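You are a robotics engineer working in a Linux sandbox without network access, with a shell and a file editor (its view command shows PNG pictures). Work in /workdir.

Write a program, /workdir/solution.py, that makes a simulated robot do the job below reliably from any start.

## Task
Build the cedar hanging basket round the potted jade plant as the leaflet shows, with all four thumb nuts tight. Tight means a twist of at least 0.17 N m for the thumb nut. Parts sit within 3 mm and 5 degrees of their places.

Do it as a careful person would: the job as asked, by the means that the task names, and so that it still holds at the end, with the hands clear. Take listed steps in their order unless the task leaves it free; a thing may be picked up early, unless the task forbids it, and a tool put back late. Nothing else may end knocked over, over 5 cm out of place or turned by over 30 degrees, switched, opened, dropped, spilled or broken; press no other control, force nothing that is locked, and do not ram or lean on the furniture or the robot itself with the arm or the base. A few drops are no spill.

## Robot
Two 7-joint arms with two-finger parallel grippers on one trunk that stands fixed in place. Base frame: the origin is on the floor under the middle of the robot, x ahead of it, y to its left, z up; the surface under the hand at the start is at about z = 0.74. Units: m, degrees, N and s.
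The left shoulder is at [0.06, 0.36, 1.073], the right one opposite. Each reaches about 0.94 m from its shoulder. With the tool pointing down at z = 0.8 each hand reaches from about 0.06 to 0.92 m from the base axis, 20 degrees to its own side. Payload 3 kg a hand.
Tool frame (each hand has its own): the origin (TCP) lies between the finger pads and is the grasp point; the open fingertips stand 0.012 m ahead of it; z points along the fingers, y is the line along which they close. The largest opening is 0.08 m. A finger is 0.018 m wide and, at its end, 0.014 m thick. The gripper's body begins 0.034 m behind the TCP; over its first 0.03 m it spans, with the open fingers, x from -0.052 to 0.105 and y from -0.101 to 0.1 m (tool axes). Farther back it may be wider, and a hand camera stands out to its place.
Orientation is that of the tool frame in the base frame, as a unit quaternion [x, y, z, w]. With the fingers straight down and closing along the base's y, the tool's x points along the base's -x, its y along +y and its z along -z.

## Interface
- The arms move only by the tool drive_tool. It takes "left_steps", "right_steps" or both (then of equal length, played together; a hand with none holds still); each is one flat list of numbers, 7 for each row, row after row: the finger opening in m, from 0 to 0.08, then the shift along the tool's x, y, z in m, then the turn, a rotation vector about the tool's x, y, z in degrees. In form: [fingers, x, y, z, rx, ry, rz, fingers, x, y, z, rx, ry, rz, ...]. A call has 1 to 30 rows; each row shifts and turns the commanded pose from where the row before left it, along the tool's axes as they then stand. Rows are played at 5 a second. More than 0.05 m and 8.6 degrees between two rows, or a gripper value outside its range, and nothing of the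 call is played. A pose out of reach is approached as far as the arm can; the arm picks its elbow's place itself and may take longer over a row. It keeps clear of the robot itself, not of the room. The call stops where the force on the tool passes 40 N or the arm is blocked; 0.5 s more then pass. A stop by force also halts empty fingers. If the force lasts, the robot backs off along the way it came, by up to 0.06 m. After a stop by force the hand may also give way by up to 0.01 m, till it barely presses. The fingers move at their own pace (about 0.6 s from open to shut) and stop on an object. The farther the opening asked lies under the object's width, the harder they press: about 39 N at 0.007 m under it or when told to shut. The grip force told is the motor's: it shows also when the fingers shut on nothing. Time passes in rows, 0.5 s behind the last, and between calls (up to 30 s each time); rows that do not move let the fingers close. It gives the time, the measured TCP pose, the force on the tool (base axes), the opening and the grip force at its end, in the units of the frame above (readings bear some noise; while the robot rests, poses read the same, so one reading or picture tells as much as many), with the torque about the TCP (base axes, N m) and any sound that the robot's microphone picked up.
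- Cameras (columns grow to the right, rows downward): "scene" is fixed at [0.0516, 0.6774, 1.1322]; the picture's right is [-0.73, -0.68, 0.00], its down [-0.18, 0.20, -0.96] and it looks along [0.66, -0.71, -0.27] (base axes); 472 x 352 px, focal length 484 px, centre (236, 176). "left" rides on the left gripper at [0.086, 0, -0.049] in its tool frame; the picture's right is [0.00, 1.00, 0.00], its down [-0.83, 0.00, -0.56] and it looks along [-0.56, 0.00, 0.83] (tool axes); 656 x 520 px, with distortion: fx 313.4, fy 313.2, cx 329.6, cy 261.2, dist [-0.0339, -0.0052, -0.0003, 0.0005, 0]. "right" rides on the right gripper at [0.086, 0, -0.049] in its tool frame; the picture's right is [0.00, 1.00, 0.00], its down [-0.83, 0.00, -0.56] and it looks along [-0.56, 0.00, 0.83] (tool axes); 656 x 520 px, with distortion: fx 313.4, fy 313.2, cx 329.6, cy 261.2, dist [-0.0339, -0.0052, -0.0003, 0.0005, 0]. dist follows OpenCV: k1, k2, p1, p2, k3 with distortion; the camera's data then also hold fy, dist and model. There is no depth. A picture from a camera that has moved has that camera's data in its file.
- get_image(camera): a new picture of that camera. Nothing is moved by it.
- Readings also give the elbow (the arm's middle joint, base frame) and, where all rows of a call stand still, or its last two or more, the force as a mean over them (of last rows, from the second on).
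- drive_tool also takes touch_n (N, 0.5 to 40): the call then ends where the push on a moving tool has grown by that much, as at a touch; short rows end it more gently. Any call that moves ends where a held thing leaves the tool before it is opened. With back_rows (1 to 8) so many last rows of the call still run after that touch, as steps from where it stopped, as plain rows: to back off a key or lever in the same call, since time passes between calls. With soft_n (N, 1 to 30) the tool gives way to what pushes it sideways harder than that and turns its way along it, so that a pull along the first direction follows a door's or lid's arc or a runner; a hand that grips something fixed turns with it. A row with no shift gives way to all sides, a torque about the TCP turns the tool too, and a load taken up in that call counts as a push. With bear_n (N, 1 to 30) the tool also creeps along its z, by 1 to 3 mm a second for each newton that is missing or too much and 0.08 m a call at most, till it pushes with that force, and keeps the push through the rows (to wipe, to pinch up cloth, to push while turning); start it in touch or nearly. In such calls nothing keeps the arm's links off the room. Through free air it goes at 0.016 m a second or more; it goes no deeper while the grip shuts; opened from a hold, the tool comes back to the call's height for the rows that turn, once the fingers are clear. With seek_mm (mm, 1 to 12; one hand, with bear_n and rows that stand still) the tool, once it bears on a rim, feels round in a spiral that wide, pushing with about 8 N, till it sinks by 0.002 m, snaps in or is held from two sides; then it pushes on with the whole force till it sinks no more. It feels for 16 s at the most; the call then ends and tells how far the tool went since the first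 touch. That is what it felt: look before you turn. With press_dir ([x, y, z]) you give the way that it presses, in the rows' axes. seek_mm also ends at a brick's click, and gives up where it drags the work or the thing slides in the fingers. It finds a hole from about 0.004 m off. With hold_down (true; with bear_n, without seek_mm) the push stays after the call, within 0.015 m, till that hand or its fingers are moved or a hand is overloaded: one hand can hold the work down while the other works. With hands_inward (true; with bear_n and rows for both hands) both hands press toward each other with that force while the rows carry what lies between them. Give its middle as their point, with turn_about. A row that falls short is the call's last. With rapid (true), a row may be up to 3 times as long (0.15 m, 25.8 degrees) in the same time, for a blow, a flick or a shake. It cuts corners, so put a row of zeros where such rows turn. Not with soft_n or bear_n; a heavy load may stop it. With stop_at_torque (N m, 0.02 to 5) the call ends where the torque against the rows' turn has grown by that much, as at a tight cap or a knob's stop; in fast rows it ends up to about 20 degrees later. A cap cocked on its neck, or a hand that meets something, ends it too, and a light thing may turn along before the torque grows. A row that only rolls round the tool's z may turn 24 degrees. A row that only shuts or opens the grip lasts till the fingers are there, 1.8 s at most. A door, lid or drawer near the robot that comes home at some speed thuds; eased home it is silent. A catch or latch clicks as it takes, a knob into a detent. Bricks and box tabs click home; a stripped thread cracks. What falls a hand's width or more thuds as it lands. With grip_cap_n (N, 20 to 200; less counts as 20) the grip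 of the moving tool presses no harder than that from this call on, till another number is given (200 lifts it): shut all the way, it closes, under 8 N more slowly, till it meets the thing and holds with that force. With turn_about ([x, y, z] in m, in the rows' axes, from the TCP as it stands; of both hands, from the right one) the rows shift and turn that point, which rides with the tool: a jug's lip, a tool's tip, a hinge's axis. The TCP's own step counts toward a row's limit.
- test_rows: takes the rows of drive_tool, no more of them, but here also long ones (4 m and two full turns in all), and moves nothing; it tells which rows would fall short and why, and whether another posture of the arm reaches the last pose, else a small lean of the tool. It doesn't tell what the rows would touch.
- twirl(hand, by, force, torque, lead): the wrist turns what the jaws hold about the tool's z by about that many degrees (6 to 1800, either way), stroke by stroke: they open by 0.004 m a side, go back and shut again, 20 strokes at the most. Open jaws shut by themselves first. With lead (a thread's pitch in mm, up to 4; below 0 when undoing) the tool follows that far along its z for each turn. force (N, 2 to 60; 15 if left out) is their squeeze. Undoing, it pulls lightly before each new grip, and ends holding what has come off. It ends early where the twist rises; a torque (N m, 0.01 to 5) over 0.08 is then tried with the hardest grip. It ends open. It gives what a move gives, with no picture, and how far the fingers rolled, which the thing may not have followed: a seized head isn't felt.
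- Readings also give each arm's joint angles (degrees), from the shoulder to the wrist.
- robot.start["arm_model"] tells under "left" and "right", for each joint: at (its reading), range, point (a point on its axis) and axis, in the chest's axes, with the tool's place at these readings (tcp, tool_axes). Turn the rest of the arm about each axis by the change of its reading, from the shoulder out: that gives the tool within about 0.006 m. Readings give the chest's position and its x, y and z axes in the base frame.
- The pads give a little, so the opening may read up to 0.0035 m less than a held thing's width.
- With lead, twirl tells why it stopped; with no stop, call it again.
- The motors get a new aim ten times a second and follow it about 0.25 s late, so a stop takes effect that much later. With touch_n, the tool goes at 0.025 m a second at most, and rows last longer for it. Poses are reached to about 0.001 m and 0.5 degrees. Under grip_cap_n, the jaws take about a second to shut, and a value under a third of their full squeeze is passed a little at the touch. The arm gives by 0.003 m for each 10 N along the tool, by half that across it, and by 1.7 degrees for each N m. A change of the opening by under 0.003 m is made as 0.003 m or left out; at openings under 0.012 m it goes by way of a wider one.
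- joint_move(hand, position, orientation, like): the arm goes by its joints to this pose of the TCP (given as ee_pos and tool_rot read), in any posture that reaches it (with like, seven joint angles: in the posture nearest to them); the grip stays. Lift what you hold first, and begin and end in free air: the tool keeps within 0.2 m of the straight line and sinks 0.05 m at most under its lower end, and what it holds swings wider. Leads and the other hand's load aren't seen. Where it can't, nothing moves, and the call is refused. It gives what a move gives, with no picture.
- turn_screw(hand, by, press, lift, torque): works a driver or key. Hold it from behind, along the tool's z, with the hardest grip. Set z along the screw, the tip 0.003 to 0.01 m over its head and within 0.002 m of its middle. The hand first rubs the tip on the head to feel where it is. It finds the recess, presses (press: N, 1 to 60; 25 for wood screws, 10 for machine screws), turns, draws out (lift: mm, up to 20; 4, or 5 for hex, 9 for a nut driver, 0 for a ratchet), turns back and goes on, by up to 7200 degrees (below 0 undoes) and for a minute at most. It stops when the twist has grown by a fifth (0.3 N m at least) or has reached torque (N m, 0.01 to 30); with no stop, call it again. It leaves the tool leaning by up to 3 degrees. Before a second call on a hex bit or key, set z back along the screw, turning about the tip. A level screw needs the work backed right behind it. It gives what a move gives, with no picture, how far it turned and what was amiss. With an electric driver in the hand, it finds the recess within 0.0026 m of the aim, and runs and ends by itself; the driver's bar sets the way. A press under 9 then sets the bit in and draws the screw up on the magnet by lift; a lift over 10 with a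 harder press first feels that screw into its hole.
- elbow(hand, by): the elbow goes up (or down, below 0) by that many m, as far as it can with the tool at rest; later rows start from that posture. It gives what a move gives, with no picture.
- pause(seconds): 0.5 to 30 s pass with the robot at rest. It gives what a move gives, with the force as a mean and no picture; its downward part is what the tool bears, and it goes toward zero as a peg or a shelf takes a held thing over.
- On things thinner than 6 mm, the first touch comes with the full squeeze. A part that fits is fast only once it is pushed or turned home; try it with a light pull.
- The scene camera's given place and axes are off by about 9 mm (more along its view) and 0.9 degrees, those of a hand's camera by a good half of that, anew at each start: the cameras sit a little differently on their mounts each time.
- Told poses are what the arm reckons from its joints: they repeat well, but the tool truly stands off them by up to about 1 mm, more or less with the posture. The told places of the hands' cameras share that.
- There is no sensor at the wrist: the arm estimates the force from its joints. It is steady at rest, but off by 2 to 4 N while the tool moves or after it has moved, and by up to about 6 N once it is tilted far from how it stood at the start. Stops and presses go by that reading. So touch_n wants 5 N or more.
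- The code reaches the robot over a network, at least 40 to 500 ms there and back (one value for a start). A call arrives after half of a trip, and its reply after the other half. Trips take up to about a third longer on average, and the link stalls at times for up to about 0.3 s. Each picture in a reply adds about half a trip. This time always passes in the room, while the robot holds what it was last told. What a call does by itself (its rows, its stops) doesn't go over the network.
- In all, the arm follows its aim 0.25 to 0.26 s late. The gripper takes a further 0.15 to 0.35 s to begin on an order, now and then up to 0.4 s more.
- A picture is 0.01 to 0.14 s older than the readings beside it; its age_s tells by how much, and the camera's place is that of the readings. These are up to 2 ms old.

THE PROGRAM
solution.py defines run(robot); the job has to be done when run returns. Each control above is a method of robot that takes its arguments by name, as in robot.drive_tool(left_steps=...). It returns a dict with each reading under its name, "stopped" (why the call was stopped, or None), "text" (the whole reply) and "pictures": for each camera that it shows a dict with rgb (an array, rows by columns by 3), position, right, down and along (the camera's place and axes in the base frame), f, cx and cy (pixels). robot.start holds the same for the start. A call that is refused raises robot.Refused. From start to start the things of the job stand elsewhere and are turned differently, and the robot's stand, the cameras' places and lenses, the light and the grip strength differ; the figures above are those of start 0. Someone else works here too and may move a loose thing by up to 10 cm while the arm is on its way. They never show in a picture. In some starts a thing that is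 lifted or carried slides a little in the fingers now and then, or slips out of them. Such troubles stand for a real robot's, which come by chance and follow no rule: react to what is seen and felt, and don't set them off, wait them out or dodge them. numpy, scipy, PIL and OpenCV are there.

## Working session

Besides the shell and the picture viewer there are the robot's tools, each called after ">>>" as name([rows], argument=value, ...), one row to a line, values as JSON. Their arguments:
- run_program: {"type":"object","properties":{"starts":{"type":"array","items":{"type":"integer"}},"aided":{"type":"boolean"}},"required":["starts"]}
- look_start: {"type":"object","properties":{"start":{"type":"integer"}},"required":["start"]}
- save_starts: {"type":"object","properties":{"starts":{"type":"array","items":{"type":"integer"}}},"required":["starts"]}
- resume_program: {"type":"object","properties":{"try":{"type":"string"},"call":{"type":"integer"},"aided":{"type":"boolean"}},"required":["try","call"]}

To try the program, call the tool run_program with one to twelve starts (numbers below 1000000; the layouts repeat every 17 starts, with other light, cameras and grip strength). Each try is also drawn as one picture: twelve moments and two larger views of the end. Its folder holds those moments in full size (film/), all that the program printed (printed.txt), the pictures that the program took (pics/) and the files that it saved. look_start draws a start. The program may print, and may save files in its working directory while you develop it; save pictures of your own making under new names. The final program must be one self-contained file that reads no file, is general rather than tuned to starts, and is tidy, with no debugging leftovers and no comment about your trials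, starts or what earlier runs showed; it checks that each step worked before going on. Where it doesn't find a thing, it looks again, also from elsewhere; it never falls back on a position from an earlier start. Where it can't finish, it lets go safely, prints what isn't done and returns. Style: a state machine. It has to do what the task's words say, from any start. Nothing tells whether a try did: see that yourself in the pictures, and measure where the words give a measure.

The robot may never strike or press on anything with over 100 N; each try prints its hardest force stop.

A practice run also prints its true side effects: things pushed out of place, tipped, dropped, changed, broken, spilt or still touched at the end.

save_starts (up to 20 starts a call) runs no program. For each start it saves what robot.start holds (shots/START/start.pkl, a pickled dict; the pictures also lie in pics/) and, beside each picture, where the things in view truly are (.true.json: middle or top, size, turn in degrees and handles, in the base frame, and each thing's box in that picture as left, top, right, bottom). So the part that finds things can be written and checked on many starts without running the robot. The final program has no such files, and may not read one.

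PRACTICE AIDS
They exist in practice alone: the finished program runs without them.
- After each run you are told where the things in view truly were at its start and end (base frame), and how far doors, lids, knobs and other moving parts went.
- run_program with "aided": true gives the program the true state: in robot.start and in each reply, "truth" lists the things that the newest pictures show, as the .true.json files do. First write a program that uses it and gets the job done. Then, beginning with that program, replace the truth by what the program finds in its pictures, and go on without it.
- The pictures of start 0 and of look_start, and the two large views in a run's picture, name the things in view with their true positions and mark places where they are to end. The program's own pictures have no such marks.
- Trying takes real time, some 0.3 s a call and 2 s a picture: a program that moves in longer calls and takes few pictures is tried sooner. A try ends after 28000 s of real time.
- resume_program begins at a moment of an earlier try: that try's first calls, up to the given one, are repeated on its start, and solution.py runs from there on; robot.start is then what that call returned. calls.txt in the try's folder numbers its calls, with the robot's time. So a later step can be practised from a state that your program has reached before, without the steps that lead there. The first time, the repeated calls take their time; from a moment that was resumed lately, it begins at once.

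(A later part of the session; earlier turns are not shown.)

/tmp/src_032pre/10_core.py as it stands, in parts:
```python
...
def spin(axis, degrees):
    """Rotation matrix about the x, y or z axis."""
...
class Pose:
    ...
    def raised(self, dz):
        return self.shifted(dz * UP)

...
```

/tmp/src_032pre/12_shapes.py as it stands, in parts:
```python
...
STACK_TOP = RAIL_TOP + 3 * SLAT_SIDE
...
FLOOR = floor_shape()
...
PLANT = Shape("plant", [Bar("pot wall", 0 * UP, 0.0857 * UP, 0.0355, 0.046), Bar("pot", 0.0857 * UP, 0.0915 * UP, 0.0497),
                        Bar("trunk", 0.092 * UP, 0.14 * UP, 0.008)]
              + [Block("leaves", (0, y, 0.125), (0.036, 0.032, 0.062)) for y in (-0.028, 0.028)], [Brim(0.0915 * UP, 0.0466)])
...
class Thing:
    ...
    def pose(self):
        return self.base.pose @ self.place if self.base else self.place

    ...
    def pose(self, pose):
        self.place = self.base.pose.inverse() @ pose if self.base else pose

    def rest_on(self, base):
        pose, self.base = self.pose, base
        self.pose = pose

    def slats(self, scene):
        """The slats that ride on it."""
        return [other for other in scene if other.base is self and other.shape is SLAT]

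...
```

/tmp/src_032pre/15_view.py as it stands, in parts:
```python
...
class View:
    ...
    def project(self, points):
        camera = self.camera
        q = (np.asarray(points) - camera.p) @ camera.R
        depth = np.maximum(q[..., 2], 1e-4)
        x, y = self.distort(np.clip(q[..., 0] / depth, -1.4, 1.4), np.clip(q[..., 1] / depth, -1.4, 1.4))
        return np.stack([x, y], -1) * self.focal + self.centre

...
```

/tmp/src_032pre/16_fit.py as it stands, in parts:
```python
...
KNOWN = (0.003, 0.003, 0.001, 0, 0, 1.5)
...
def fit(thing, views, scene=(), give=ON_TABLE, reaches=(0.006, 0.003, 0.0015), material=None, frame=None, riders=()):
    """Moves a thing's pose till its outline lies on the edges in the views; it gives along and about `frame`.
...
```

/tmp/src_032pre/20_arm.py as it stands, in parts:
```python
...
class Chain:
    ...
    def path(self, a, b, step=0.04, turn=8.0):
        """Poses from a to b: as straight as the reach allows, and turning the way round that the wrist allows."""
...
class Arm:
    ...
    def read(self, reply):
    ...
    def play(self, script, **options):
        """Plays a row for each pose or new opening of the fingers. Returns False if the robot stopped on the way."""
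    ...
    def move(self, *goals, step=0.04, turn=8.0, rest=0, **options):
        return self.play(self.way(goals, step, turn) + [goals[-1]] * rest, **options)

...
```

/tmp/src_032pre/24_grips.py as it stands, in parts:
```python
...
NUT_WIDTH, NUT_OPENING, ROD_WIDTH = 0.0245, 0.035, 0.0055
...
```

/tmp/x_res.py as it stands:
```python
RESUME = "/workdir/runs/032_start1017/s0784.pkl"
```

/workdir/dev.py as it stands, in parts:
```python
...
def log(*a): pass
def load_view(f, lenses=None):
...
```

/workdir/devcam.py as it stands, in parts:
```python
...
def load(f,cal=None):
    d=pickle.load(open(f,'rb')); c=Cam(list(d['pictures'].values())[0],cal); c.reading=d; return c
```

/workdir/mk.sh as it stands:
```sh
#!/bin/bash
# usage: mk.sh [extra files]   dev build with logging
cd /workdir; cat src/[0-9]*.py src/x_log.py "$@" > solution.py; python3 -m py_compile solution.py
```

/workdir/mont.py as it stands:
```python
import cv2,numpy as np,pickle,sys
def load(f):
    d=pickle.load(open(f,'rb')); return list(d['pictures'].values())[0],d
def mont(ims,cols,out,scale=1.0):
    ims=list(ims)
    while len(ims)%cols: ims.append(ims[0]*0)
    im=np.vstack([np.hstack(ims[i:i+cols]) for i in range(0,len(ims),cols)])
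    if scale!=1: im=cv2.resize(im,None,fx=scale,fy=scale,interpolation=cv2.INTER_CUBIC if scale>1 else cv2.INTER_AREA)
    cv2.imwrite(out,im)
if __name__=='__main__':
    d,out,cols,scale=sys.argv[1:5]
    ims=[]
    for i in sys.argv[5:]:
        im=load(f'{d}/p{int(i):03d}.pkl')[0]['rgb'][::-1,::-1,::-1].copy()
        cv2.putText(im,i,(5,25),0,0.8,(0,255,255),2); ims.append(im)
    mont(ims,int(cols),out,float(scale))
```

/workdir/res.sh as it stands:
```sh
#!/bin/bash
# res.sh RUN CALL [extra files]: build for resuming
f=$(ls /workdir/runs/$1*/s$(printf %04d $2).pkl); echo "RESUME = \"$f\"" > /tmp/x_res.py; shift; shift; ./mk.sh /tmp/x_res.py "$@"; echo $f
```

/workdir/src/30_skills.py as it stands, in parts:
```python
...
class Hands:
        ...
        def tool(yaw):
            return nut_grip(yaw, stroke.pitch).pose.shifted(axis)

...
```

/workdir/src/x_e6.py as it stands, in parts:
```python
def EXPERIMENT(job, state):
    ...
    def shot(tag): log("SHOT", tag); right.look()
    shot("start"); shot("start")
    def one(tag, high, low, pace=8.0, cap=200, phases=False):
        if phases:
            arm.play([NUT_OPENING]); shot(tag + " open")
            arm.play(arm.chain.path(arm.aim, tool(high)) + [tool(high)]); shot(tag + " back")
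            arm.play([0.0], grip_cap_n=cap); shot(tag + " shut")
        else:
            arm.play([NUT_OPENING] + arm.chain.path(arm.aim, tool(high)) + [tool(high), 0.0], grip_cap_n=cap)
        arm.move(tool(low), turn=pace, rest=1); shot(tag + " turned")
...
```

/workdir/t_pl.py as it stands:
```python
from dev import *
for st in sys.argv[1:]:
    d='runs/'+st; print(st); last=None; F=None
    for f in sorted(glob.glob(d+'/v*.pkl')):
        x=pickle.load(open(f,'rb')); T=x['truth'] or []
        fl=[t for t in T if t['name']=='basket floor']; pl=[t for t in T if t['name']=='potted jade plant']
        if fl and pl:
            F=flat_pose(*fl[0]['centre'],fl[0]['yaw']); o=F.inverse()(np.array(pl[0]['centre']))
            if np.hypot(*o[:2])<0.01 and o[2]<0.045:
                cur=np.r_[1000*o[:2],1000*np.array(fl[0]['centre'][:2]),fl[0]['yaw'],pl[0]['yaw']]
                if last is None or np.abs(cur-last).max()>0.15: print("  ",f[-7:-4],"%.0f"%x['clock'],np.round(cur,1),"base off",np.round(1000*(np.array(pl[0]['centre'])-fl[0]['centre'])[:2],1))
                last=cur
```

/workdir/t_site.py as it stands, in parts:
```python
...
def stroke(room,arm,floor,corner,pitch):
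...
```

View /workdir/v/m.png

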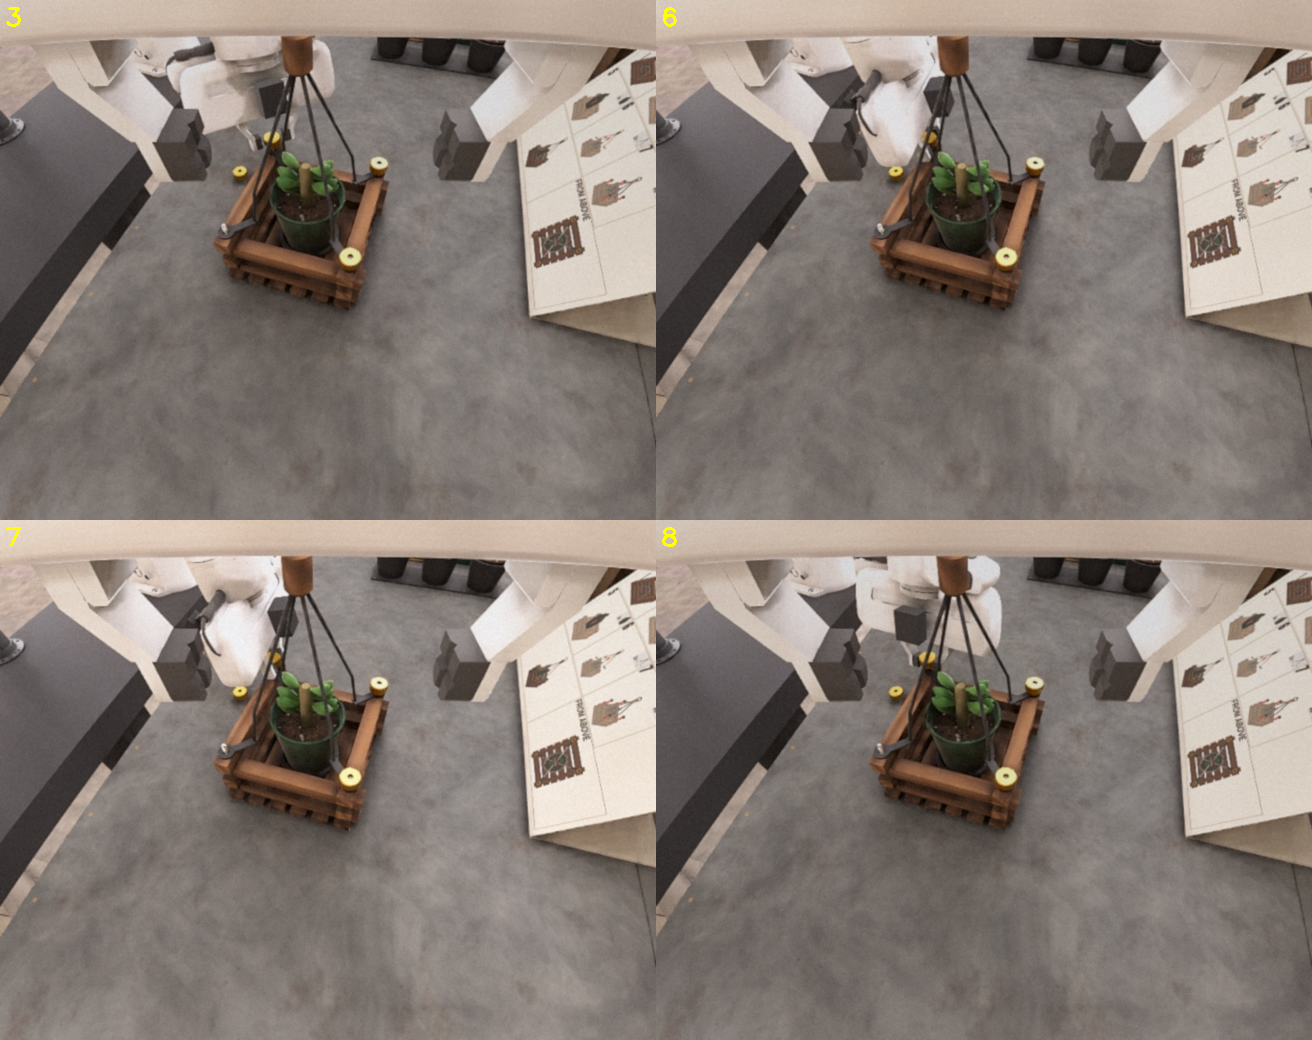

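```bash
cd /workdir; cat > /tmp/t2.py <<'E'
import sys; sys.path.insert(0,'/workdir')
from dev import *
d='runs/033_start1017'; L=open(d+'/log.txt').read().split('\n'); shots=[]
for a,b in zip(L,L[1:]):
    if 'SHOT' in a: shots.append((a.split('SHOT')[1],int(b.split()[2])))
def g(n):
    x=pickle.load(open(d+'/v%03d.pkl'%n,'rb')); im=cv2.imdecode(x['picture']['rgb'],1).astype(np.float32).mean(2); im=np.log(im+10)
    return cv2.GaussianBlur(im,(0,0),0.8)-cv2.GaussianBlur(im,(0,0),4)
ref=g(3); v=load_view(d+'/v003.pkl')
def shift(im,c,r):
    t=ref[c[1]-r[1]:c[1]+r[1],c[0]-r[0]:c[0]+r[0]]; W=np.array([[1,0,c[0]-r[0]],[0,1,c[1]-r[1]]],np.float32)
    _,W=cv2.findTransformECC(t,im,W,cv2.MOTION_TRANSLATION,(3,100,1e-6),None,1); return W[:,2]-(c[0]-r[0],c[1]-r[1])
def jac(p):
    p=np.array(p); return np.array([(v.project((p+e)[None])[0]-v.project(p[None])[0]) for e in np.eye(3)[:2]*0.001]).T
P={'soil':((298,212),(17,14),(0.549,-0.1,0.835)),'n1':((350,257),(13,13),(0.624,-0.184,0.843)),'n2':((378,165),(11,11),(0.632,-0.024,0.843)),'rod':((224,240),(12,16),(0.465,-0.177,0.83)),'rail':((300,292),(40,12),(0.55,-0.2,0.75)),'sheet':((558,240),(25,25),(0.88,-0.05,0.78))}
for tag,n in shots:
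    im=g(n); S={k:np.linalg.solve(jac(p),shift(im,c,r)) for k,(c,r,p) in P.items()}
    c=(S['n2']+S['rod'])/2
    print("%-18s"%tag,"plant-basket",np.round(S['soil']-c,2),"  ",*["%s %5.2f %5.2f |"%(k,*S[k]) for k in S])
E
python3 /tmp/t2.py
```

```text
 start             plant-basket [0. 0.]    soil -0.00  0.00 | n1 -0.00  0.00 | n2 -0.00  0.00 | rod -0.00  0.00 | rail -0.00  0.00 | sheet -0.00  0.00 |
 start             plant-basket [-0.11  0.34]    soil -0.08 -0.08 | n1 -0.50 -0.08 | n2  0.20 -0.80 | rod -0.12 -0.06 | rail  0.10 -0.00 | sheet -0.10 -0.17 |
 full open         plant-basket [-0.82  0.51]    soil  0.02  0.15 | n1 -0.83 -0.02 | n2  1.43 -0.57 | rod  0.25 -0.16 | rail  0.12  0.13 | sheet -0.10 -0.25 |
 full back         plant-basket [-0.25 -0.19]    soil  0.06 -0.32 | n1 -0.73 -0.02 | n2  0.73 -0.18 | rod -0.12 -0.08 | rail  0.26  0.15 | sheet  0.14  0.11 |
 full shut         plant-basket [-0.87  0.96]    soil -0.31 -0.20 | n1 -0.07 -0.08 | n2  0.95 -2.40 | rod  0.17  0.09 | rail  0.09  0.09 | sheet  0.04  0.05 |
 full turned       plant-basket [-1.18  1.52]    soil -0.62  0.64 | n1 -4.51  0.36 | n2  0.67 -1.49 | rod  0.44 -0.27 | rail -0.56  0.50 | sheet -0.20 -0.25 |
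 full open         plant-basket [-1.29  0.64]    soil -0.42  0.37 | n1 -2.15  0.29 | n2  1.36 -0.33 | rod  0.38 -0.22 | rail -0.49  0.35 | sheet  0.11  0.15 |
 full back         plant-basket [-0.26  0.07]    soil -0.40  0.41 | n1 -0.94  0.26 | n2 -0.40  0.81 | rod  0.12 -0.13 | rail -0.44  0.55 | sheet -0.14 -0.26 |
 full shut         plant-basket [-0.42 -0.12]    soil -0.22  0.22 | n1 -0.57  0.18 | n2  0.28  0.68 | rod  0.12 -0.00 | rail -0.42  0.40 | sheet -0.10 -0.17 |
 full turned       plant-basket [-0.05  0.89]    soil -0.08  0.22 | n1 -1.34  0.14 | n2 -0.03 -1.17 | rod -0.05 -0.15 | rail -0.52  0.31 | sheet -0.37 -0.54 |
 full open         plant-basket [-0.39 -0.03]    soil -0.22 -0.04 | n1 -0.26  0.23 | n2  0.05 -0.07 | rod  0.29  0.05 | rail -0.19 -0.03 | sheet -0.20 -0.41 |
 full back         plant-basket [-0.43  0.82]    soil -0.34  0.13 | n1 -0.83 -0.09 | n2  0.32 -0.93 | rod -0.14 -0.43 | rail -0.48  0.20 | sheet -0.13 -0.13 |
 full shut         plant-basket [-0.4   0.22]    soil -0.21 -0.25 | n1 -0.85 -0.10 | n2  0.48 -0.91 | rod -0.12 -0.03 | rail -0.46  0.16 | sheet -0.10 -0.23 |
 full turned       plant-basket [-0.88  0.81]    soil -0.41 -0.17 | n1 -0.51 -0.14 | n2  0.80 -1.43 | rod  0.14 -0.53 | rail -0.43 -0.03 | sheet -0.04 -0.02 |
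 full open         plant-basket [-0.13 -0.35]    soil -0.42  0.04 | n1 -1.57 -0.02 | n2 -0.49  1.18 | rod -0.11 -0.40 | rail -0.38 -0.02 | sheet -0.24 -0.49 |
 full back         plant-basket [-0.3   0.17]    soil -0.18 -0.11 | n1 -1.42 -0.01 | n2  0.11 -0.30 | rod  0.14 -0.26 | rail -0.34 -0.13 | sheet -0.01 -0.09 |
 full shut         plant-basket [0.02 0.48]    soil  0.03 -0.26 | n1 -0.13 -0.29 | n2  0.23 -1.12 | rod -0.22 -0.36 | rail -0.37  0.03 | sheet -0.18 -0.36 |
 full turned       plant-basket [-0.66  0.66]    soil -0.39 -0.05 | n1 -0.72 -0.15 | n2  0.75 -1.01 | rod -0.22 -0.41 | rail -0.58 -0.22 | sheet -0.24 -0.38 |
 narrow turned     plant-basket [-1.27  0.99]    soil -1.03  0.18 | n1 -0.73  0.03 | n2  0.06 -1.39 | rod  0.42 -0.22 | rail -0.52 -0.07 | sheet -0.06 -0.17 |
 narrow turned     plant-basket [-1.29  0.59]    soil -0.95  0.18 | n1 -1.06  0.15 | n2  0.63 -0.31 | rod  0.05 -0.50 | rail -0.64 -0.03 | sheet -0.12 -0.27 |
 narrow turned     plant-basket [-1.5   0.95]    soil -1.16  0.30 | n1 -3.45  0.49 | n2  0.50 -0.78 | rod  0.17 -0.51 | rail -0.78  0.12 | sheet -0.35 -0.62 |
 narrow turned     plant-basket [-1.26  0.96]    soil -1.22  0.53 | n1 -3.57  0.41 | n2  0.04 -0.56 | rod  0.03 -0.32 | rail -1.07 -0.10 | sheet -0.09 -0.10 |
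 full turned       plant-basket [-1.46  0.58]    soil -1.20  0.31 | n1 -1.10  0.32 | n2  0.63 -0.78 | rod -0.12  0.25 | rail -0.76  0.35 | sheet -0.21 -0.41 |
 full turned       plant-basket [-1.08  0.9 ]    soil -0.65  0.23 | n1  0.03  0.05 | n2  0.87 -0.93 | rod -0.01 -0.41 | rail -0.68 -0.16 | sheet -0.31 -0.56 |
 full turned       plant-basket [-1.49  0.93]    soil -1.03  0.23 | n1 -2.57  0.25 | n2  0.43 -1.16 | rod  0.50 -0.24 | rail -0.75 -0.06 | sheet -0.25 -0.44 |
 full turned       plant-basket [-0.81  0.73]    soil -0.52  0.12 | n1 -1.13  0.20 | n2  0.71 -0.80 | rod -0.12 -0.43 | rail -0.49 -0.20 | sheet -0.21 -0.39 |
 slowturn turned   plant-basket [-0.74  0.66]    soil -0.57  0.09 | n1 -0.44 -0.01 | n2  0.33 -0.61 | rod  0.02 -0.55 | rail -0.45  0.00 | sheet  0.03  0.04 |
 slowturn turned   plant-basket [-0.68  0.93]    soil -0.72  0.23 | n1 -0.65 -0.05 | n2  0.03 -1.02 | rod -0.10 -0.38 | rail -0.33 -0.01 | sheet -0.25 -0.38 |
 slowturn turned   plant-basket [-0.07  0.29]    soil -0.11  0.02 | n1  0.26 -0.38 | n2 -0.10  0.09 | rod  0.02 -0.64 | rail -0.01 -0.32 | sheet -0.19 -0.35 |
 slowturn turned   plant-basket [-1.35  1.09]    soil -1.32  0.27 | n1 -6.25  0.52 | n2 -0.14 -1.17 | rod  0.20 -0.49 | rail -0.66 -0.15 | sheet -0.05 -0.11 |
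 cap turned        plant-basket [-1.41  0.53]    soil -1.21  0.00 | n1  0.12  0.28 | n2  0.53 -0.49 | rod -0.12 -0.57 | rail -0.48  0.13 | sheet -0.24 -0.48 |
 cap turned        plant-basket [-1.15  0.27]    soil -0.97  0.15 | n1 -0.32 -0.07 | n2  0.45  0.01 | rod -0.09 -0.26 | rail -0.67 -0.46 | sheet -0.24 -0.36 |
 cap turned        plant-basket [-1.31  1.51]    soil -1.62  0.98 | n1 -2.27  0.61 | n2 -0.58 -0.52 | rod -0.04 -0.53 | rail -0.91  0.25 | sheet -0.35 -0.61 |
 cap turned        plant-basket [-0.75  0.6 ]    soil -0.72 -0.02 | n1 -0.40  0.04 | n2 -0.17 -0.86 | rod  0.22 -0.36 | rail -0.31 -0.58 | sheet -0.18 -0.30 |
```

```bash
cd /workdir; cat >> /tmp/t2.py <<'E'
E
sed -i 's/^for tag,n in shots:/print(v.tool.p,[np.round(jac(p),2).tolist() for c,r,p in P.values()],[v.project(np.array([p]))[0] for c,r,p in P.values()])\nfor tag,n in []:/' /tmp/t2.py; python3 /tmp/t2.py; python3 t_pl.py 033_start1017; grep -n "def load_view" -A16 dev.py
```

```text
[ 0.6201 -0.2903  1.0886] [[[-0.72, -0.21], [-0.14, 0.54]], [[-0.84, -0.18], [-0.19, 0.72]], [[-0.7, -0.11], [-0.13, 0.48]], [[-0.73, -0.32], [-0.16, 0.62]], [[-0.67, -0.21], [-0.16, 0.62]], [[-0.69, 0.06], [-0.14, 0.55]]] [array([347.5764, 320.7527]), array([305.6479, 259.9071]), array([276.6241, 352.5241]), array([427.681 , 286.1821]), array([363.7975, 228.1932]), array([120.0724, 276.1833])]
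033_start1017
   001 1543 [  -2.     0.9  548.  -101.   -93.    87. ] base off [1. 2.]
   008 1560 [  -1.1    0.9  547.  -100.   -93.    87. ] base off [1. 1.]
   012 1569 [  -2.     0.9  547.  -101.   -92.    87. ] base off [1. 2.]
   013 1570 [  -2.    -0.1  548.  -101.   -93.    87. ] base off [0. 2.]
   020 1588 [  -2.     0.9  547.  -101.   -93.    87. ] base off [1. 2.]
   021 1595 [  -1.1    0.9  547.  -100.   -93.    87. ] base off [1. 1.]
   026 1630 [  -1.1    0.9  547.  -100.   -93.    88. ] base off [1. 1.]
   029 1657 [  -1.    -0.1  548.  -100.   -93.    88. ] base off [0. 1.]
   030 1668 [  -1.    -0.1  548.  -100.   -93.    87. ] base off [0. 1.]
   031 1680 [  -1.    1.  548. -101.  -92.   88.] base off [1. 1.]
   032 1690 [  -1.1    0.9  547.  -100.   -93.    87. ] base off [1. 1.]
   033 1699 [  -1.    -0.1  548.  -100.   -93.    87. ] base off [0. 1.]
   034 1707 [  -0.    1.  547. -100.  -92.   88.] base off [1. 0.]
   035 1716 [  -1.1    0.9  547.  -100.   -93.    87. ] base off [1. 1.]
   036 1724 [   0.    0.  548. -100.  -93.   88.] base off [0. 0.]
7:def load_view(f, lenses=None):
8-    d = pickle.load(open(f, "rb")); pic = dict(d["picture"]); pic["rgb"] = cv2.imdecode(pic["rgb"], 1)
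9-    lens = None if lenses is None else lenses.get(d["hand"])
10-    if lens is None:
11-        lens = Lens.__new__(Lens); lens.mount = Pose(d["lens"][0], d["lens"][1]); lens.told_axes = d["lens"][2]; lens.balance = d["lens"][3]
12-        if lenses is not None: lenses[d["hand"]] = lens
13-    v = View(pic, Pose(d["p"], d["R"]), d["width"], lens); v.hand = d["hand"]; v.truth = d["truth"]; v.clock = d["clock"]; v.number = int(f[-7:-4])
14-    v.world = [Thing({s.name: s for s in (FLOOR, SLAT, NUT, PLANT, HANGER)}[n], Pose(p, R)) for n, p, R in d.get("world", [])]
15-    v.load = [v.world[i] for i in d.get("held", [])]; v.held = [Thing(t.shape, t.pose) for t in v.load]
16-    for t in v.world:
17-        fl = next(x for x in v.world if x.shape is FLOOR)
18-        if t is not fl and t not in v.load and any((fl.pose.inverse() @ t.pose).gap(s)[0] < 0.004 for s in SEATS[t.shape]): t.rest_on(fl)
19-    return v
20-def rundir(n, start=None):
21-    return sorted(glob.glob("/workdir/runs/%03d_start%s" % (n, "*" if start is None else start)))[0]
22-def load_run(d, numbers=None, share=True):
23-    lenses = {} if share else None
```

```bash
cd /workdir; python3 - <<'E'
s=open('/tmp/t2.py').read()
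s=s.replace("for tag,n in []:","P={k:((655-c[0],519-c[1]),r,p) for k,(c,r,p) in P.items()}\nfor tag,n in shots:").replace("print(v.tool.p,","(v.tool.p,")
open('/tmp/t2.py','w').write(s)
E
python3 /tmp/t2.py
```

```text
 start             plant-basket [0. 0.]    soil -0.00  0.00 | n1 -0.00  0.00 | n2 -0.00  0.00 | rod -0.00  0.00 | rail -0.00  0.00 | sheet -0.00  0.00 |
 start             plant-basket [-0.02  0.11]    soil  0.04  0.11 | n1 -0.01 -0.01 | n2  0.03 -0.00 | rod  0.09 -0.02 | rail -0.02  0.02 | sheet  0.04  0.03 |
 full open         plant-basket [0.04 0.08]    soil  0.09  0.10 | n1  0.01  0.01 | n2  0.05  0.07 | rod  0.03 -0.02 | rail  0.02  0.15 | sheet  0.09  0.07 |
 full back         plant-basket [-0.16  0.1 ]    soil  0.00  0.10 | n1  0.03 -0.11 | n2  0.16 -0.10 | rod  0.18  0.09 | rail  0.08 -0.01 | sheet  0.11 -0.01 |
 full shut         plant-basket [-0.23  0.18]    soil -0.21  0.04 | n1 -0.08 -0.09 | n2  0.04 -0.15 | rod  0.01 -0.13 | rail  0.04  0.04 | sheet  0.05  0.00 |
 full turned       plant-basket [0.19 0.04]    soil -0.59  0.41 | n1 -0.55  0.26 | n2 -0.85  0.36 | rod -0.71  0.37 | rail -0.66  0.37 | sheet -0.01 -0.12 |
 full open         plant-basket [0.26 0.08]    soil -0.40  0.46 | n1 -0.40  0.31 | n2 -0.69  0.40 | rod -0.65  0.36 | rail -0.60  0.47 | sheet  0.05 -0.01 |
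 full back         plant-basket [0.26 0.16]    soil -0.46  0.65 | n1 -0.52  0.31 | n2 -0.78  0.56 | rod -0.66  0.42 | rail -0.68  0.48 | sheet  0.08  0.03 |
 full shut         plant-basket [ 0.05 -0.01]    soil -0.56  0.23 | n1 -0.39  0.28 | n2 -0.86  0.33 | rod -0.36  0.16 | rail -0.43  0.23 | sheet  0.01 -0.02 |
 full turned       plant-basket [0.2 0.1]    soil -0.48  0.14 | n1 -0.44  0.22 | n2 -0.90  0.10 | rod -0.47 -0.03 | rail -0.55  0.17 | sheet -0.03 -0.07 |
 full open         plant-basket [ 0.2  -0.02]    soil -0.26  0.05 | n1 -0.27  0.14 | n2 -0.55  0.15 | rod -0.38 -0.02 | rail -0.33  0.23 | sheet  0.08  0.05 |
 full back         plant-basket [0.07 0.22]    soil -0.39  0.01 | n1 -0.41 -0.17 | n2 -0.73 -0.42 | rod -0.19  0.00 | rail -0.63 -0.07 | sheet -0.45 -0.44 |
 full shut         plant-basket [0.04 0.14]    soil -0.36 -0.02 | n1 -0.41 -0.28 | n2 -0.59 -0.30 | rod -0.22 -0.02 | rail -0.39 -0.03 | sheet -0.26 -0.40 |
 full turned       plant-basket [-0.02  0.2 ]    soil -0.37 -0.17 | n1 -0.41 -0.41 | n2 -0.47 -0.56 | rod -0.22 -0.17 | rail -0.40 -0.01 | sheet -0.28 -0.47 |
 full open         plant-basket [-0.05  0.16]    soil -0.43 -0.03 | n1 -0.44 -0.27 | n2 -0.45 -0.31 | rod -0.33 -0.07 | rail -0.53 -0.07 | sheet -0.24 -0.37 |
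 full back         plant-basket [ 0.03 -0.06]    soil -0.35 -0.14 | n1 -0.40 -0.22 | n2 -0.47 -0.32 | rod -0.30  0.15 | rail -0.58  0.03 | sheet -0.21 -0.33 |
 full shut         plant-basket [0.11 0.04]    soil -0.28 -0.29 | n1 -0.34 -0.34 | n2 -0.55 -0.54 | rod -0.21 -0.11 | rail -0.33 -0.10 | sheet -0.24 -0.38 |
 full turned       plant-basket [0.07 0.06]    soil -0.56 -0.36 | n1 -0.61 -0.26 | n2 -0.89 -0.48 | rod -0.38 -0.36 | rail -0.70 -0.01 | sheet -0.35 -0.48 |
 narrow turned     plant-basket [ 0.42 -0.02]    soil -0.32 -0.09 | n1 -0.77  0.08 | n2 -0.96 -0.18 | rod -0.52  0.04 | rail -0.72  0.15 | sheet -0.30 -0.38 |
 narrow turned     plant-basket [0.04 0.17]    soil -0.87  0.21 | n1 -0.96  0.06 | n2 -1.04 -0.02 | rod -0.77  0.10 | rail -0.91  0.26 | sheet -0.28 -0.41 |
 narrow turned     plant-basket [ 0.12 -0.2 ]    soil -0.87  0.07 | n1 -1.11  0.28 | n2 -0.98  0.08 | rod -0.99  0.46 | rail -1.17  0.48 | sheet -0.28 -0.46 |
 narrow turned     plant-basket [ 0.23 -0.13]    soil -0.85 -0.02 | n1 -1.09  0.24 | n2 -1.19 -0.11 | rod -0.98  0.33 | rail -1.15  0.47 | sheet -0.25 -0.32 |
 full turned       plant-basket [-0.14  0.07]    soil -1.02  0.50 | n1 -1.11  0.24 | n2 -0.64  0.14 | rod -1.12  0.72 | rail -1.14  0.54 | sheet -0.24 -0.31 |
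 full turned       plant-basket [-0.05 -0.08]    soil -0.68 -0.22 | n1 -0.75  0.06 | n2 -0.85 -0.26 | rod -0.40 -0.01 | rail -0.89  0.09 | sheet -0.29 -0.42 |
 full turned       plant-basket [-0.06 -0.21]    soil -0.99 -0.19 | n1 -0.99  0.09 | n2 -1.08 -0.10 | rod -0.79  0.15 | rail -1.09  0.37 | sheet -0.27 -0.45 |
 full turned       plant-basket [ 0.16 -0.27]    soil -0.62 -0.30 | n1 -0.71  0.21 | n2 -1.06 -0.10 | rod -0.50  0.03 | rail -0.80  0.20 | sheet -0.31 -0.39 |
 slowturn turned   plant-basket [ 0.18 -0.25]    soil -0.31 -0.35 | n1 -0.49 -0.11 | n2 -0.46 -0.19 | rod -0.51 -0.01 | rail -0.64  0.09 | sheet -0.27 -0.39 |
 slowturn turned   plant-basket [ 0.14 -0.21]    soil -0.22 -0.36 | n1 -0.46 -0.17 | n2 -0.20 -0.32 | rod -0.53  0.02 | rail -0.50 -0.06 | sheet -0.25 -0.32 |
 slowturn turned   plant-basket [-0.35 -0.3 ]    soil -0.46 -0.95 | n1 -0.16 -0.46 | n2 -0.27 -0.81 | rod  0.04 -0.49 | rail -0.03 -0.31 | sheet -0.22 -0.42 |
 slowturn turned   plant-basket [ 0.18 -0.22]    soil -0.78  0.08 | n1 -1.27  0.26 | n2 -0.86 -0.01 | rod -1.06  0.62 | rail -1.21  0.58 | sheet -0.30 -0.46 |
 cap turned        plant-basket [ 0.05 -0.32]    soil -0.49  0.12 | n1 -0.98  0.23 | n2 -0.30 -0.07 | rod -0.77  0.94 | rail -1.09  0.46 | sheet -0.30 -0.34 |
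 cap turned        plant-basket [ 0.2  -0.51]    soil -0.60 -0.78 | n1 -0.80  0.08 | n2 -1.13 -0.22 | rod -0.48 -0.33 | rail -0.81  0.05 | sheet -0.31 -0.51 |
 cap turned        plant-basket [ 0.06 -0.69]    soil -1.08  0.13 | n1 -1.37  0.37 | n2 -0.84  0.32 | rod -1.46  1.32 | rail -1.63  0.81 | sheet -0.31 -0.43 |
 cap turned        plant-basket [ 0.17 -1.03]    soil -0.33 -1.05 | n1 -0.78 -0.10 | n2 -0.31 -0.42 | rod -0.70  0.38 | rail -0.69  0.13 | sheet -0.38 -0.45 |
```

```bash
cd /workdir; cat > t_d6.py <<'E'
from dev import *
from scipy.ndimage import map_coordinates
from scipy.optimize import least_squares
def grey(f):
    x=pickle.load(open(f,'rb')); im=np.log(cv2.imdecode(x['picture']['rgb'],1).astype(np.float32).mean(2)+10)
    return cv2.GaussianBlur(im,(0,0),1.2)-cv2.GaussianBlur(im,(0,0),5)
def samp(v,im,P):
    u=v.project(P); return map_coordinates(im,[u[:,1],u[:,0]],order=1,mode='nearest')
def track(v0,i0,v,im,P,c,x0):
    a=samp(v0,i0,P)
    def f(x):
        R=spin('z',x[2]); return samp(v0,im,(P-c)@R.T+c+np.r_[x[:2]/1000,0])-a
    return least_squares(f,x0,loss='soft_l1',f_scale=0.03,diff_step=None,x_scale=1,jac='3-point').x
for d in sorted(glob.glob("runs/%s*"%sys.argv[1])):
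    L=open(d+"/log.txt").read().split("\n"); print(d); mode=None; seqs=[]
    for l in L:
        w=l.split()
        if len(w)<2: continue
        if w[1]=="TIGHTEN": seqs.append([l[16:32],None,[]])
        if w[1]=="STROKE": mode=seqs[-1][1]=w[2]
        if w[1]=="look" and mode: mode=None; seqs[-1][2].append(d+"/v%03d.pkl"%int(w[2]))
    for tag,mode,fs in seqs:
        v0=load_view(fs[0]); i0=grey(fs[0]); fl=next(t for t in v0.world if t.shape is FLOOR); c=fl.pose.p
        g=np.mgrid[-.1:.1:.001,-.1:.1:.001].reshape(2,-1).T
        soil=fl.pose(np.c_[g,np.full(len(g),0.012+0.088)][np.hypot(*g.T)<0.046])
        m=(np.abs(np.abs(g[:,0])-0.08)<0.012); top=fl.pose(np.c_[g,np.full(len(g),STACK_TOP)][m]); m=(np.abs(np.abs(g[:,1])-0.08)<0.012)&(np.abs(g[:,0])<0.06); top=np.vstack([top,fl.pose(np.c_[g,np.full(len(g),STACK_TOP-0.02)][m])])
        def ok(P):
            u=v0.project(P); return P[(u>8).all(1)&(u[:,0]<648)&(u[:,1]<440)&(np.linalg.norm(P-v0.tool.p,axis=1)>0.04)]
        soil,top=ok(soil),ok(top); a=b=np.zeros(3); out=[]
        for f in fs[1:]:
            im=grey(f); b=track(v0,i0,None,im,top,c,b+1e-3); a=track(v0,i0,None,im,soil,c,a+1e-3); out.append(a[:2]-b[:2])
        print("  ",tag,mode,len(soil),len(top)); print("      x"," ".join("%4.1f"%o[0] for o in out)); print("      y"," ".join("%4.1f"%o[1] for o in out))
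E
python3 t_d6.py 032
```

```text
runs/032_start1004
   [ 0.6228 -0.2242 slow 6623 13645
      x -13.0 -1.9 -0.8 -3.7 -0.2  0.1 -4.6 -3.8 -4.3 -2.9  2.8  0.4 -8.9 -9.1 -0.4
      y  7.5  1.2  0.3  1.8 -0.3 -0.1  1.2  1.8  1.7  0.8 -0.6 -0.8  3.7  4.3 -1.3
   [ 0.6331 -0.0646 quick 6623 11556
      x  0.2  0.2  0.5  0.5  0.2  0.1  2.2  0.1 -0.2  1.7  0.2  0.5  0.4 -0.5
      y -0.8 -1.8 -0.5 -1.1 -1.6 -0.2  5.2 -0.3 -2.3  3.1 -1.0 -1.0  0.1 -4.8
   [ 0.4769 -0.0504 slow 5810 10075
      x -1.0 -1.5 -1.7  0.7  0.3 -0.1 -0.5 -0.3 -1.5 -4.1 -0.8 -1.2
      y -0.2  0.5  0.2  0.5 -0.1 -0.4 -0.4 -0.0 -0.3 -0.7 -0.7 -1.3
   [ 0.4647 -0.2101 quick 5359 7740
      x -1.0 -1.4 -1.6 -2.3 -1.4  1.9 -2.0 -0.5 -0.6 -1.9 -1.7 -1.1
      y -1.3 -0.7 -1.8 -0.9  0.4  1.2 -0.3  0.6 -0.0 -0.1  0.1  0.5
runs/032_start1017
   [ 0.6312 -0.1801 slow 6623 13927
      x  0.2  3.5  0.8 -0.0  0.6 -2.7  1.2 -1.0  2.3  0.3  4.1 -3.2 -2.5 -2.8 -1.4 -1.8 -2.0 -0.6 -1.8
      y  0.3  0.5 -0.5 -0.9  0.6 -0.1  0.8 -0.4 -0.8 -0.1 -0.2 -0.3 -0.1 -1.2  0.4 -1.1 -0.0 -0.1 -0.7
   [ 0.6305 -0.0181 quick 6623 11998
      x -1.2 -0.5 -0.2  0.5  0.7  0.0  1.5  0.5  0.8  0.6 -0.2 -0.7 -0.5 -0.7
      y -3.0 -1.8 -1.5 -0.3 -1.9 -1.9 -2.0 -1.6  3.0 -2.1 -1.9 -2.8 -4.0 -2.5
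   [ 0.4725 -0.017  slow 6623 11410
      x  0.2  0.3  1.0 -1.2 -0.2 -0.4  0.2  0.7  1.4  2.4  1.0  1.2  0.4 -0.1
      y -0.0  0.8  0.0 -0.8 -0.0 -0.6 -0.7 -0.4 -0.5  0.3 -0.3  0.2 -1.3 -1.5
   [ 0.4613 -0.1743 quick 6623 12464
      x -0.1 -1.5  0.1 -0.1 -0.8 -1.0 -0.0 -0.1  0.2 -0.3 -0.1  0.1 -0.3  0.0 -0.3
      y -0.1 -0.2  0.3  0.5  0.2 -0.7  0.1  0.6  1.0  0.8  1.1 -0.4 -0.6 -0.3 -0.3
runs/032_start1019
   [ 0.6238 -0.1436 quick 6623 13244
      x  4.8 -5.5 11.5 -7.4 -5.7 -7.3  2.5 -10.9 -8.0 -3.7 11.5  1.5 -4.6  3.8 -4.9 -8.4 -1.0
      y -1.7  2.4 -0.5  2.3  0.7  3.0 -1.0  2.3  3.1  1.4 -1.1  1.5  2.5  1.2  3.1  1.0  1.5
   [0.6372 0.0157 0 slow 6623 12735
      x  5.9 -2.1  1.7 -3.0 -1.1 -1.6  5.5 -0.3  1.9 -1.1  0.8  0.1 -2.4 -2.1  0.5 -2.0  0.7  3.2
      y  8.4 -4.8 -1.7 -8.1 -2.4 -6.2 11.4 -1.2  4.1 -3.1 -3.1 -4.0 -7.7 -7.5 -4.9 -7.5 -2.1  2.5
   [0.4781 0.0325 0 quick 2724 7963
      x -0.3  0.7 -1.0 -0.5 -2.1 -5.0 -4.9 -0.5 -3.1  0.3 -0.9 -1.2
      y -1.2  0.2 -0.3  1.8  1.9  2.6  1.5 -0.5  0.7 -1.4 -1.3 -2.2
   [ 0.4569 -0.1249 slow 5290 7271
      x  0.6  0.7  0.8  1.0  0.5  0.9  0.2  1.4  1.4  0.8  1.1  3.1  0.7
      y  0.5  0.8  0.8  0.8 -0.1  0.6  1.1  2.0  1.8  1.1  1.1  4.4  0.6
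runs/032_start36
   [ 0.6491 -0.2201 quick 6623 13176
      x 11.4 20.3  4.2  9.2  4.1  0.4  2.9  3.3 10.8 11.9  7.7  7.8  8.9 -0.2  9.7 17.9
      y -4.0 -7.7  2.4  0.2 -0.1  0.4 -0.0  1.7  0.8  0.6  0.9  2.4  0.3  0.3  0.5  1.5
   [ 0.6478 -0.0596 slow 6623 11840
      x -1.4 -0.8  0.5  0.0  0.8 -0.9 -1.6  0.4 -0.4 -0.7 -0.4  0.0 -0.4  0.0
      y  1.6 -2.2  1.1 -0.7 -1.7 -2.4 -5.1 -0.5 -1.8 -1.5  0.4 -0.8 -0.5 -2.0
   [ 0.488  -0.0569 quick 6418 10930
      x -0.3 -1.3 -0.7  0.8  0.2  1.5  0.8  1.0  0.4  1.0  0.7  1.9  0.8
      y -0.1 -0.9 -0.1 -0.4 -0.8 -0.9 -1.4 -0.9 -0.4  0.1 -0.9 -0.6 -0.3
   [ 0.4845 -0.2115 slow 4427 6491
      x -0.0 -0.5 -1.5 -0.2 -0.2  0.2  1.0  1.5  0.2 -0.0  0.4 -0.7
      y -0.1 -1.5 -1.6 -1.4  0.2  0.8  1.6  1.9  0.9  1.2  1.3 -0.6
```

```bash
cd /workdir; ls runs/031_start1003/film runs/031_start1003/pics | head -30; cat runs/031_start1003/printed.txt | head -5; cat > t_d7.py <<'E'
from dev import *
for d in sorted(sum([glob.glob("runs/%s*"%a) for a in sys.argv[1:]],[])):
    L=open(d+"/log.txt").read().split("\n"); tag=None; ns=[]; order=[]
    for l in L:
        w=l.split()
        if len(w)<3: continue
        if w[1]=="TIGHTEN": order.append([float(x) for x in l[l.index('[')+1:l.index(']')].split()][:2])
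        if w[1]=="STATE": tag=w[2]
        if w[1]=="look" and tag=="check": ns.append(int(w[2]))
    if len(ns)<2: continue
    vs=[load_view(d+"/v%03d.pkl"%n) for n in ns[-2:]]; W=vs[-1].world; p=next(t for t in W if t.shape is PLANT); fl=next(t for t in W if t.shape is FLOOR)
    p.rest_on(fl); fit(fl,vs,W,KNOWN,(0.006,0.003,0.0015),riders=fl.slats(W)); was=p.pose.p-fl.pose.p; s,c=fit(p,vs,W,(0.003,0.003,0,0,0,0),(0.006,0.003,0.0015))
    print(d,"before",np.round(1000*was[:2],1),"after",np.round(1000*(p.pose.p-fl.pose.p)[:2],1),[("F" if x>fl.pose.p[0] else "N")+("L" if y>fl.pose.p[1] else "R") for x,y in order])
E
python3 t_d7.py 029 030 031 032
```

```text
runs/031_start1003/film:
00_0s.png
01_56s.png
02_113s.png
03_184s.png
04_293s.png
05_413s.png
06_640s.png
07_836s.png
08_1040s.png
09_1287s.png
10_1508s.png
11_1808s.png

runs/031_start1003/pics:
000_left.json
000_left.png
000_right.json
000_right.png
000_scene.json
000_scene.png
005_left.json
005_left.png
008_left.json
008_left.png
010_left.json
010_left.png
013_left.json
013_left.png
015_left.json
runs/029_start11 before [-0.3 -0. ] after [ 2.8 -3.1] ['FR', 'FL', 'NL', 'NR']
runs/029_start15 before [-0.4  0.7] after [ 2.8 -0.9] ['FR', 'FL', 'NL', 'NR', 'NR']
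runs/029_start8 before [0.4 0.7] after [ 2.4 -0.6] ['FR', 'FL', 'NL', 'NR']
runs/029_start9 before [ 0.6 -0.1] after [ 3.5 -0.5] ['FR', 'FL', 'NL', 'NR']
runs/031_start1003 before [-0.   0.2] after [2.3 1.9] ['FR', 'FL', 'NL', 'NR']
runs/031_start1004 before [ 1.  -0.5] after [ 2.1 -1.5] ['FR', 'FL', 'NL', 'NR']
runs/031_start1015 before [ 0.2 -0.9] after [ 1.1 -1.7] ['FR', 'FL', 'NL', 'NR']
runs/031_start1016 before [0.5 0.3] after [ 3.2 -0.3] ['FR', 'FL', 'FL', 'NL', 'NL', 'NR']
runs/031_start1019 before [0.4 0.2] after [ 1.  -0.5] ['FR', 'FL', 'NL', 'NR']
runs/032_start1004 before [ 0.9 -0.9] after [ 1.8 -1.7] ['FR', 'FL', 'NL', 'NR']
runs/032_start1017 before [0.9 0.6] after [ 2.9 -1.7] ['FR', 'FL', 'NL', 'NR']
runs/032_start1019 before [0.7 0.7] after [ 2.5 -0.4] ['FR', 'FL', 'NL', 'NR']
runs/032_start36 before [ 0.5 -0.9] after [ 2.2 -3.4] ['FR', 'FL', 'NL', 'NR']
```

```bash
cd /workdir; python3 t_pl.py 029_start11 029_start15 029_start8 029_start9 | awk '/^029/{if(p)print p; print; p=""; next}{p=$0}END{print p}'; python3 - <<'E'
s=open('src/x_e6.py').read()
s=s[:s.index('    def one(')]+'''    def one(high, low, sink=0.0, cap=200, pace=8.0):
        arm.play([NUT_OPENING] + arm.chain.path(arm.aim, tool(high).raised(sink / 2)) + [tool(high).raised(sink / 2), 0.0], grip_cap_n=cap)
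        arm.move(tool(low).raised(-sink / 2), turn=pace, rest=1)
    def some(tag, n, back=False, **k):
        for i in range(n): one(*((stroke.low, stroke.high) if back else (stroke.high, stroke.low)), **k)
        arm.play([NUT_OPENING]); shot(tag); shot(tag)
    some("lift", 4, sink=-0.001); some("push", 4, sink=0.0012); some("cap", 4, cap=20)
    some("base", 4); some("push", 4, sink=0.0012); some("back", 8, back=True, sink=0.0006)
    some("push", 4, sink=0.0012); some("base", 4); some("back", 4, back=True, sink=0.0006); some("lift", 4, sink=-0.001)
    arm.play([NUT_OPENING], grip_cap_n=200)
'''
open('src/x_e6.py','w').write(s)
E
./res.sh 032_start1017 784 src/x_e6.py
```

```text
029_start11
   160 1756 [  1.9   1.1 569.  -62.  -93.  -91. ] base off [ 1. -2.]
029_start15
   178 1764 [   0.5    2.2  549.  -136.  -103.  -102. ] base off [ 2. -1.]
029_start8
   186 1918 [ -0.2   1.  607.  -76.  -99.  -97. ] base off [1. 0.]
029_start9
   235 2043 [  0.2  -2.  543.  -38.   84.   85. ] base off [2. 0.]
/workdir/runs/032_start1017/s0784.pkl
```

>>> resume_program(try="032_start1017", call=784, aided=true)

```text
start 1017: the program ran to its end; ended at 1915 s after 130 calls; force stops 0; side effects: none; picture: runs/034_start1017/film.png
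truly, at the start (base frame, m): basket floor middle [0.737, -0.086, 0.793], turned -88.0 degrees; cedar slat middle [0.42, 0.218, 0.75], turned -137.0 degrees; cedar slat middle [0.598, 0.002, 0.75], turned 91.0 degrees; cedar slat middle [0.681, 0.156, 0.75], turned -88.0 degrees; cedar slat middle [0.726, 0.22, 0.75], turned -89.0 degrees; cedar slat middle [0.779, 0.144, 0.75], turned -95.0 degrees; cedar slat middle [0.848, 0.142, 0.75], turned -87.0 degrees; potted jade plant middle [0.491, -0.201, 0.818], turned 76.0 degrees; basket hanger middle [0.768, -0.384, 0.862], turned -128.0 degrees; thumb nut middle [0.538, -0.062, 0.748], turned -152.0 degrees; thumb nut middle [0.502, -0.003, 0.748], turned 31.0 degrees; thumb nut middle [0.461, 0.059, 0.748], turned -81.0 degrees; thumb nut middle [0.454, 0.003, 0.748], turned 167.0 degrees; young elephant ear middle [0.59, 0.511, 0.872], turned 0.0 degrees
truly, at the end (base frame, m): basket floor middle [0.547, -0.1, 0.793], turned -93.0 degrees; cedar slat middle [0.627, -0.103, 0.782], turned -93.0 degrees; cedar slat middle [0.468, -0.095, 0.782], turned 87.0 degrees; cedar slat middle [0.551, -0.02, 0.802], turned -3.0 degrees; cedar slat middle [0.544, -0.18, 0.802], turned 177.0 degrees; cedar slat middle [0.468, -0.096, 0.822], turned -93.0 degrees; cedar slat middle [0.627, -0.104, 0.822], turned -93.0 degrees; potted jade plant middle [0.549, -0.101, 0.83], turned 88.0 degrees; basket hanger middle [0.548, -0.101, 0.954], turned -93.0 degrees; thumb nut middle [0.623, -0.184, 0.843], turned 134.0 degrees; thumb nut middle [0.631, -0.024, 0.843], turned 103.0 degrees; thumb nut middle [0.472, -0.016, 0.843], turned 105.0 degrees; thumb nut middle [0.39, 0.0, 0.748], turned 166.0 degrees
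```

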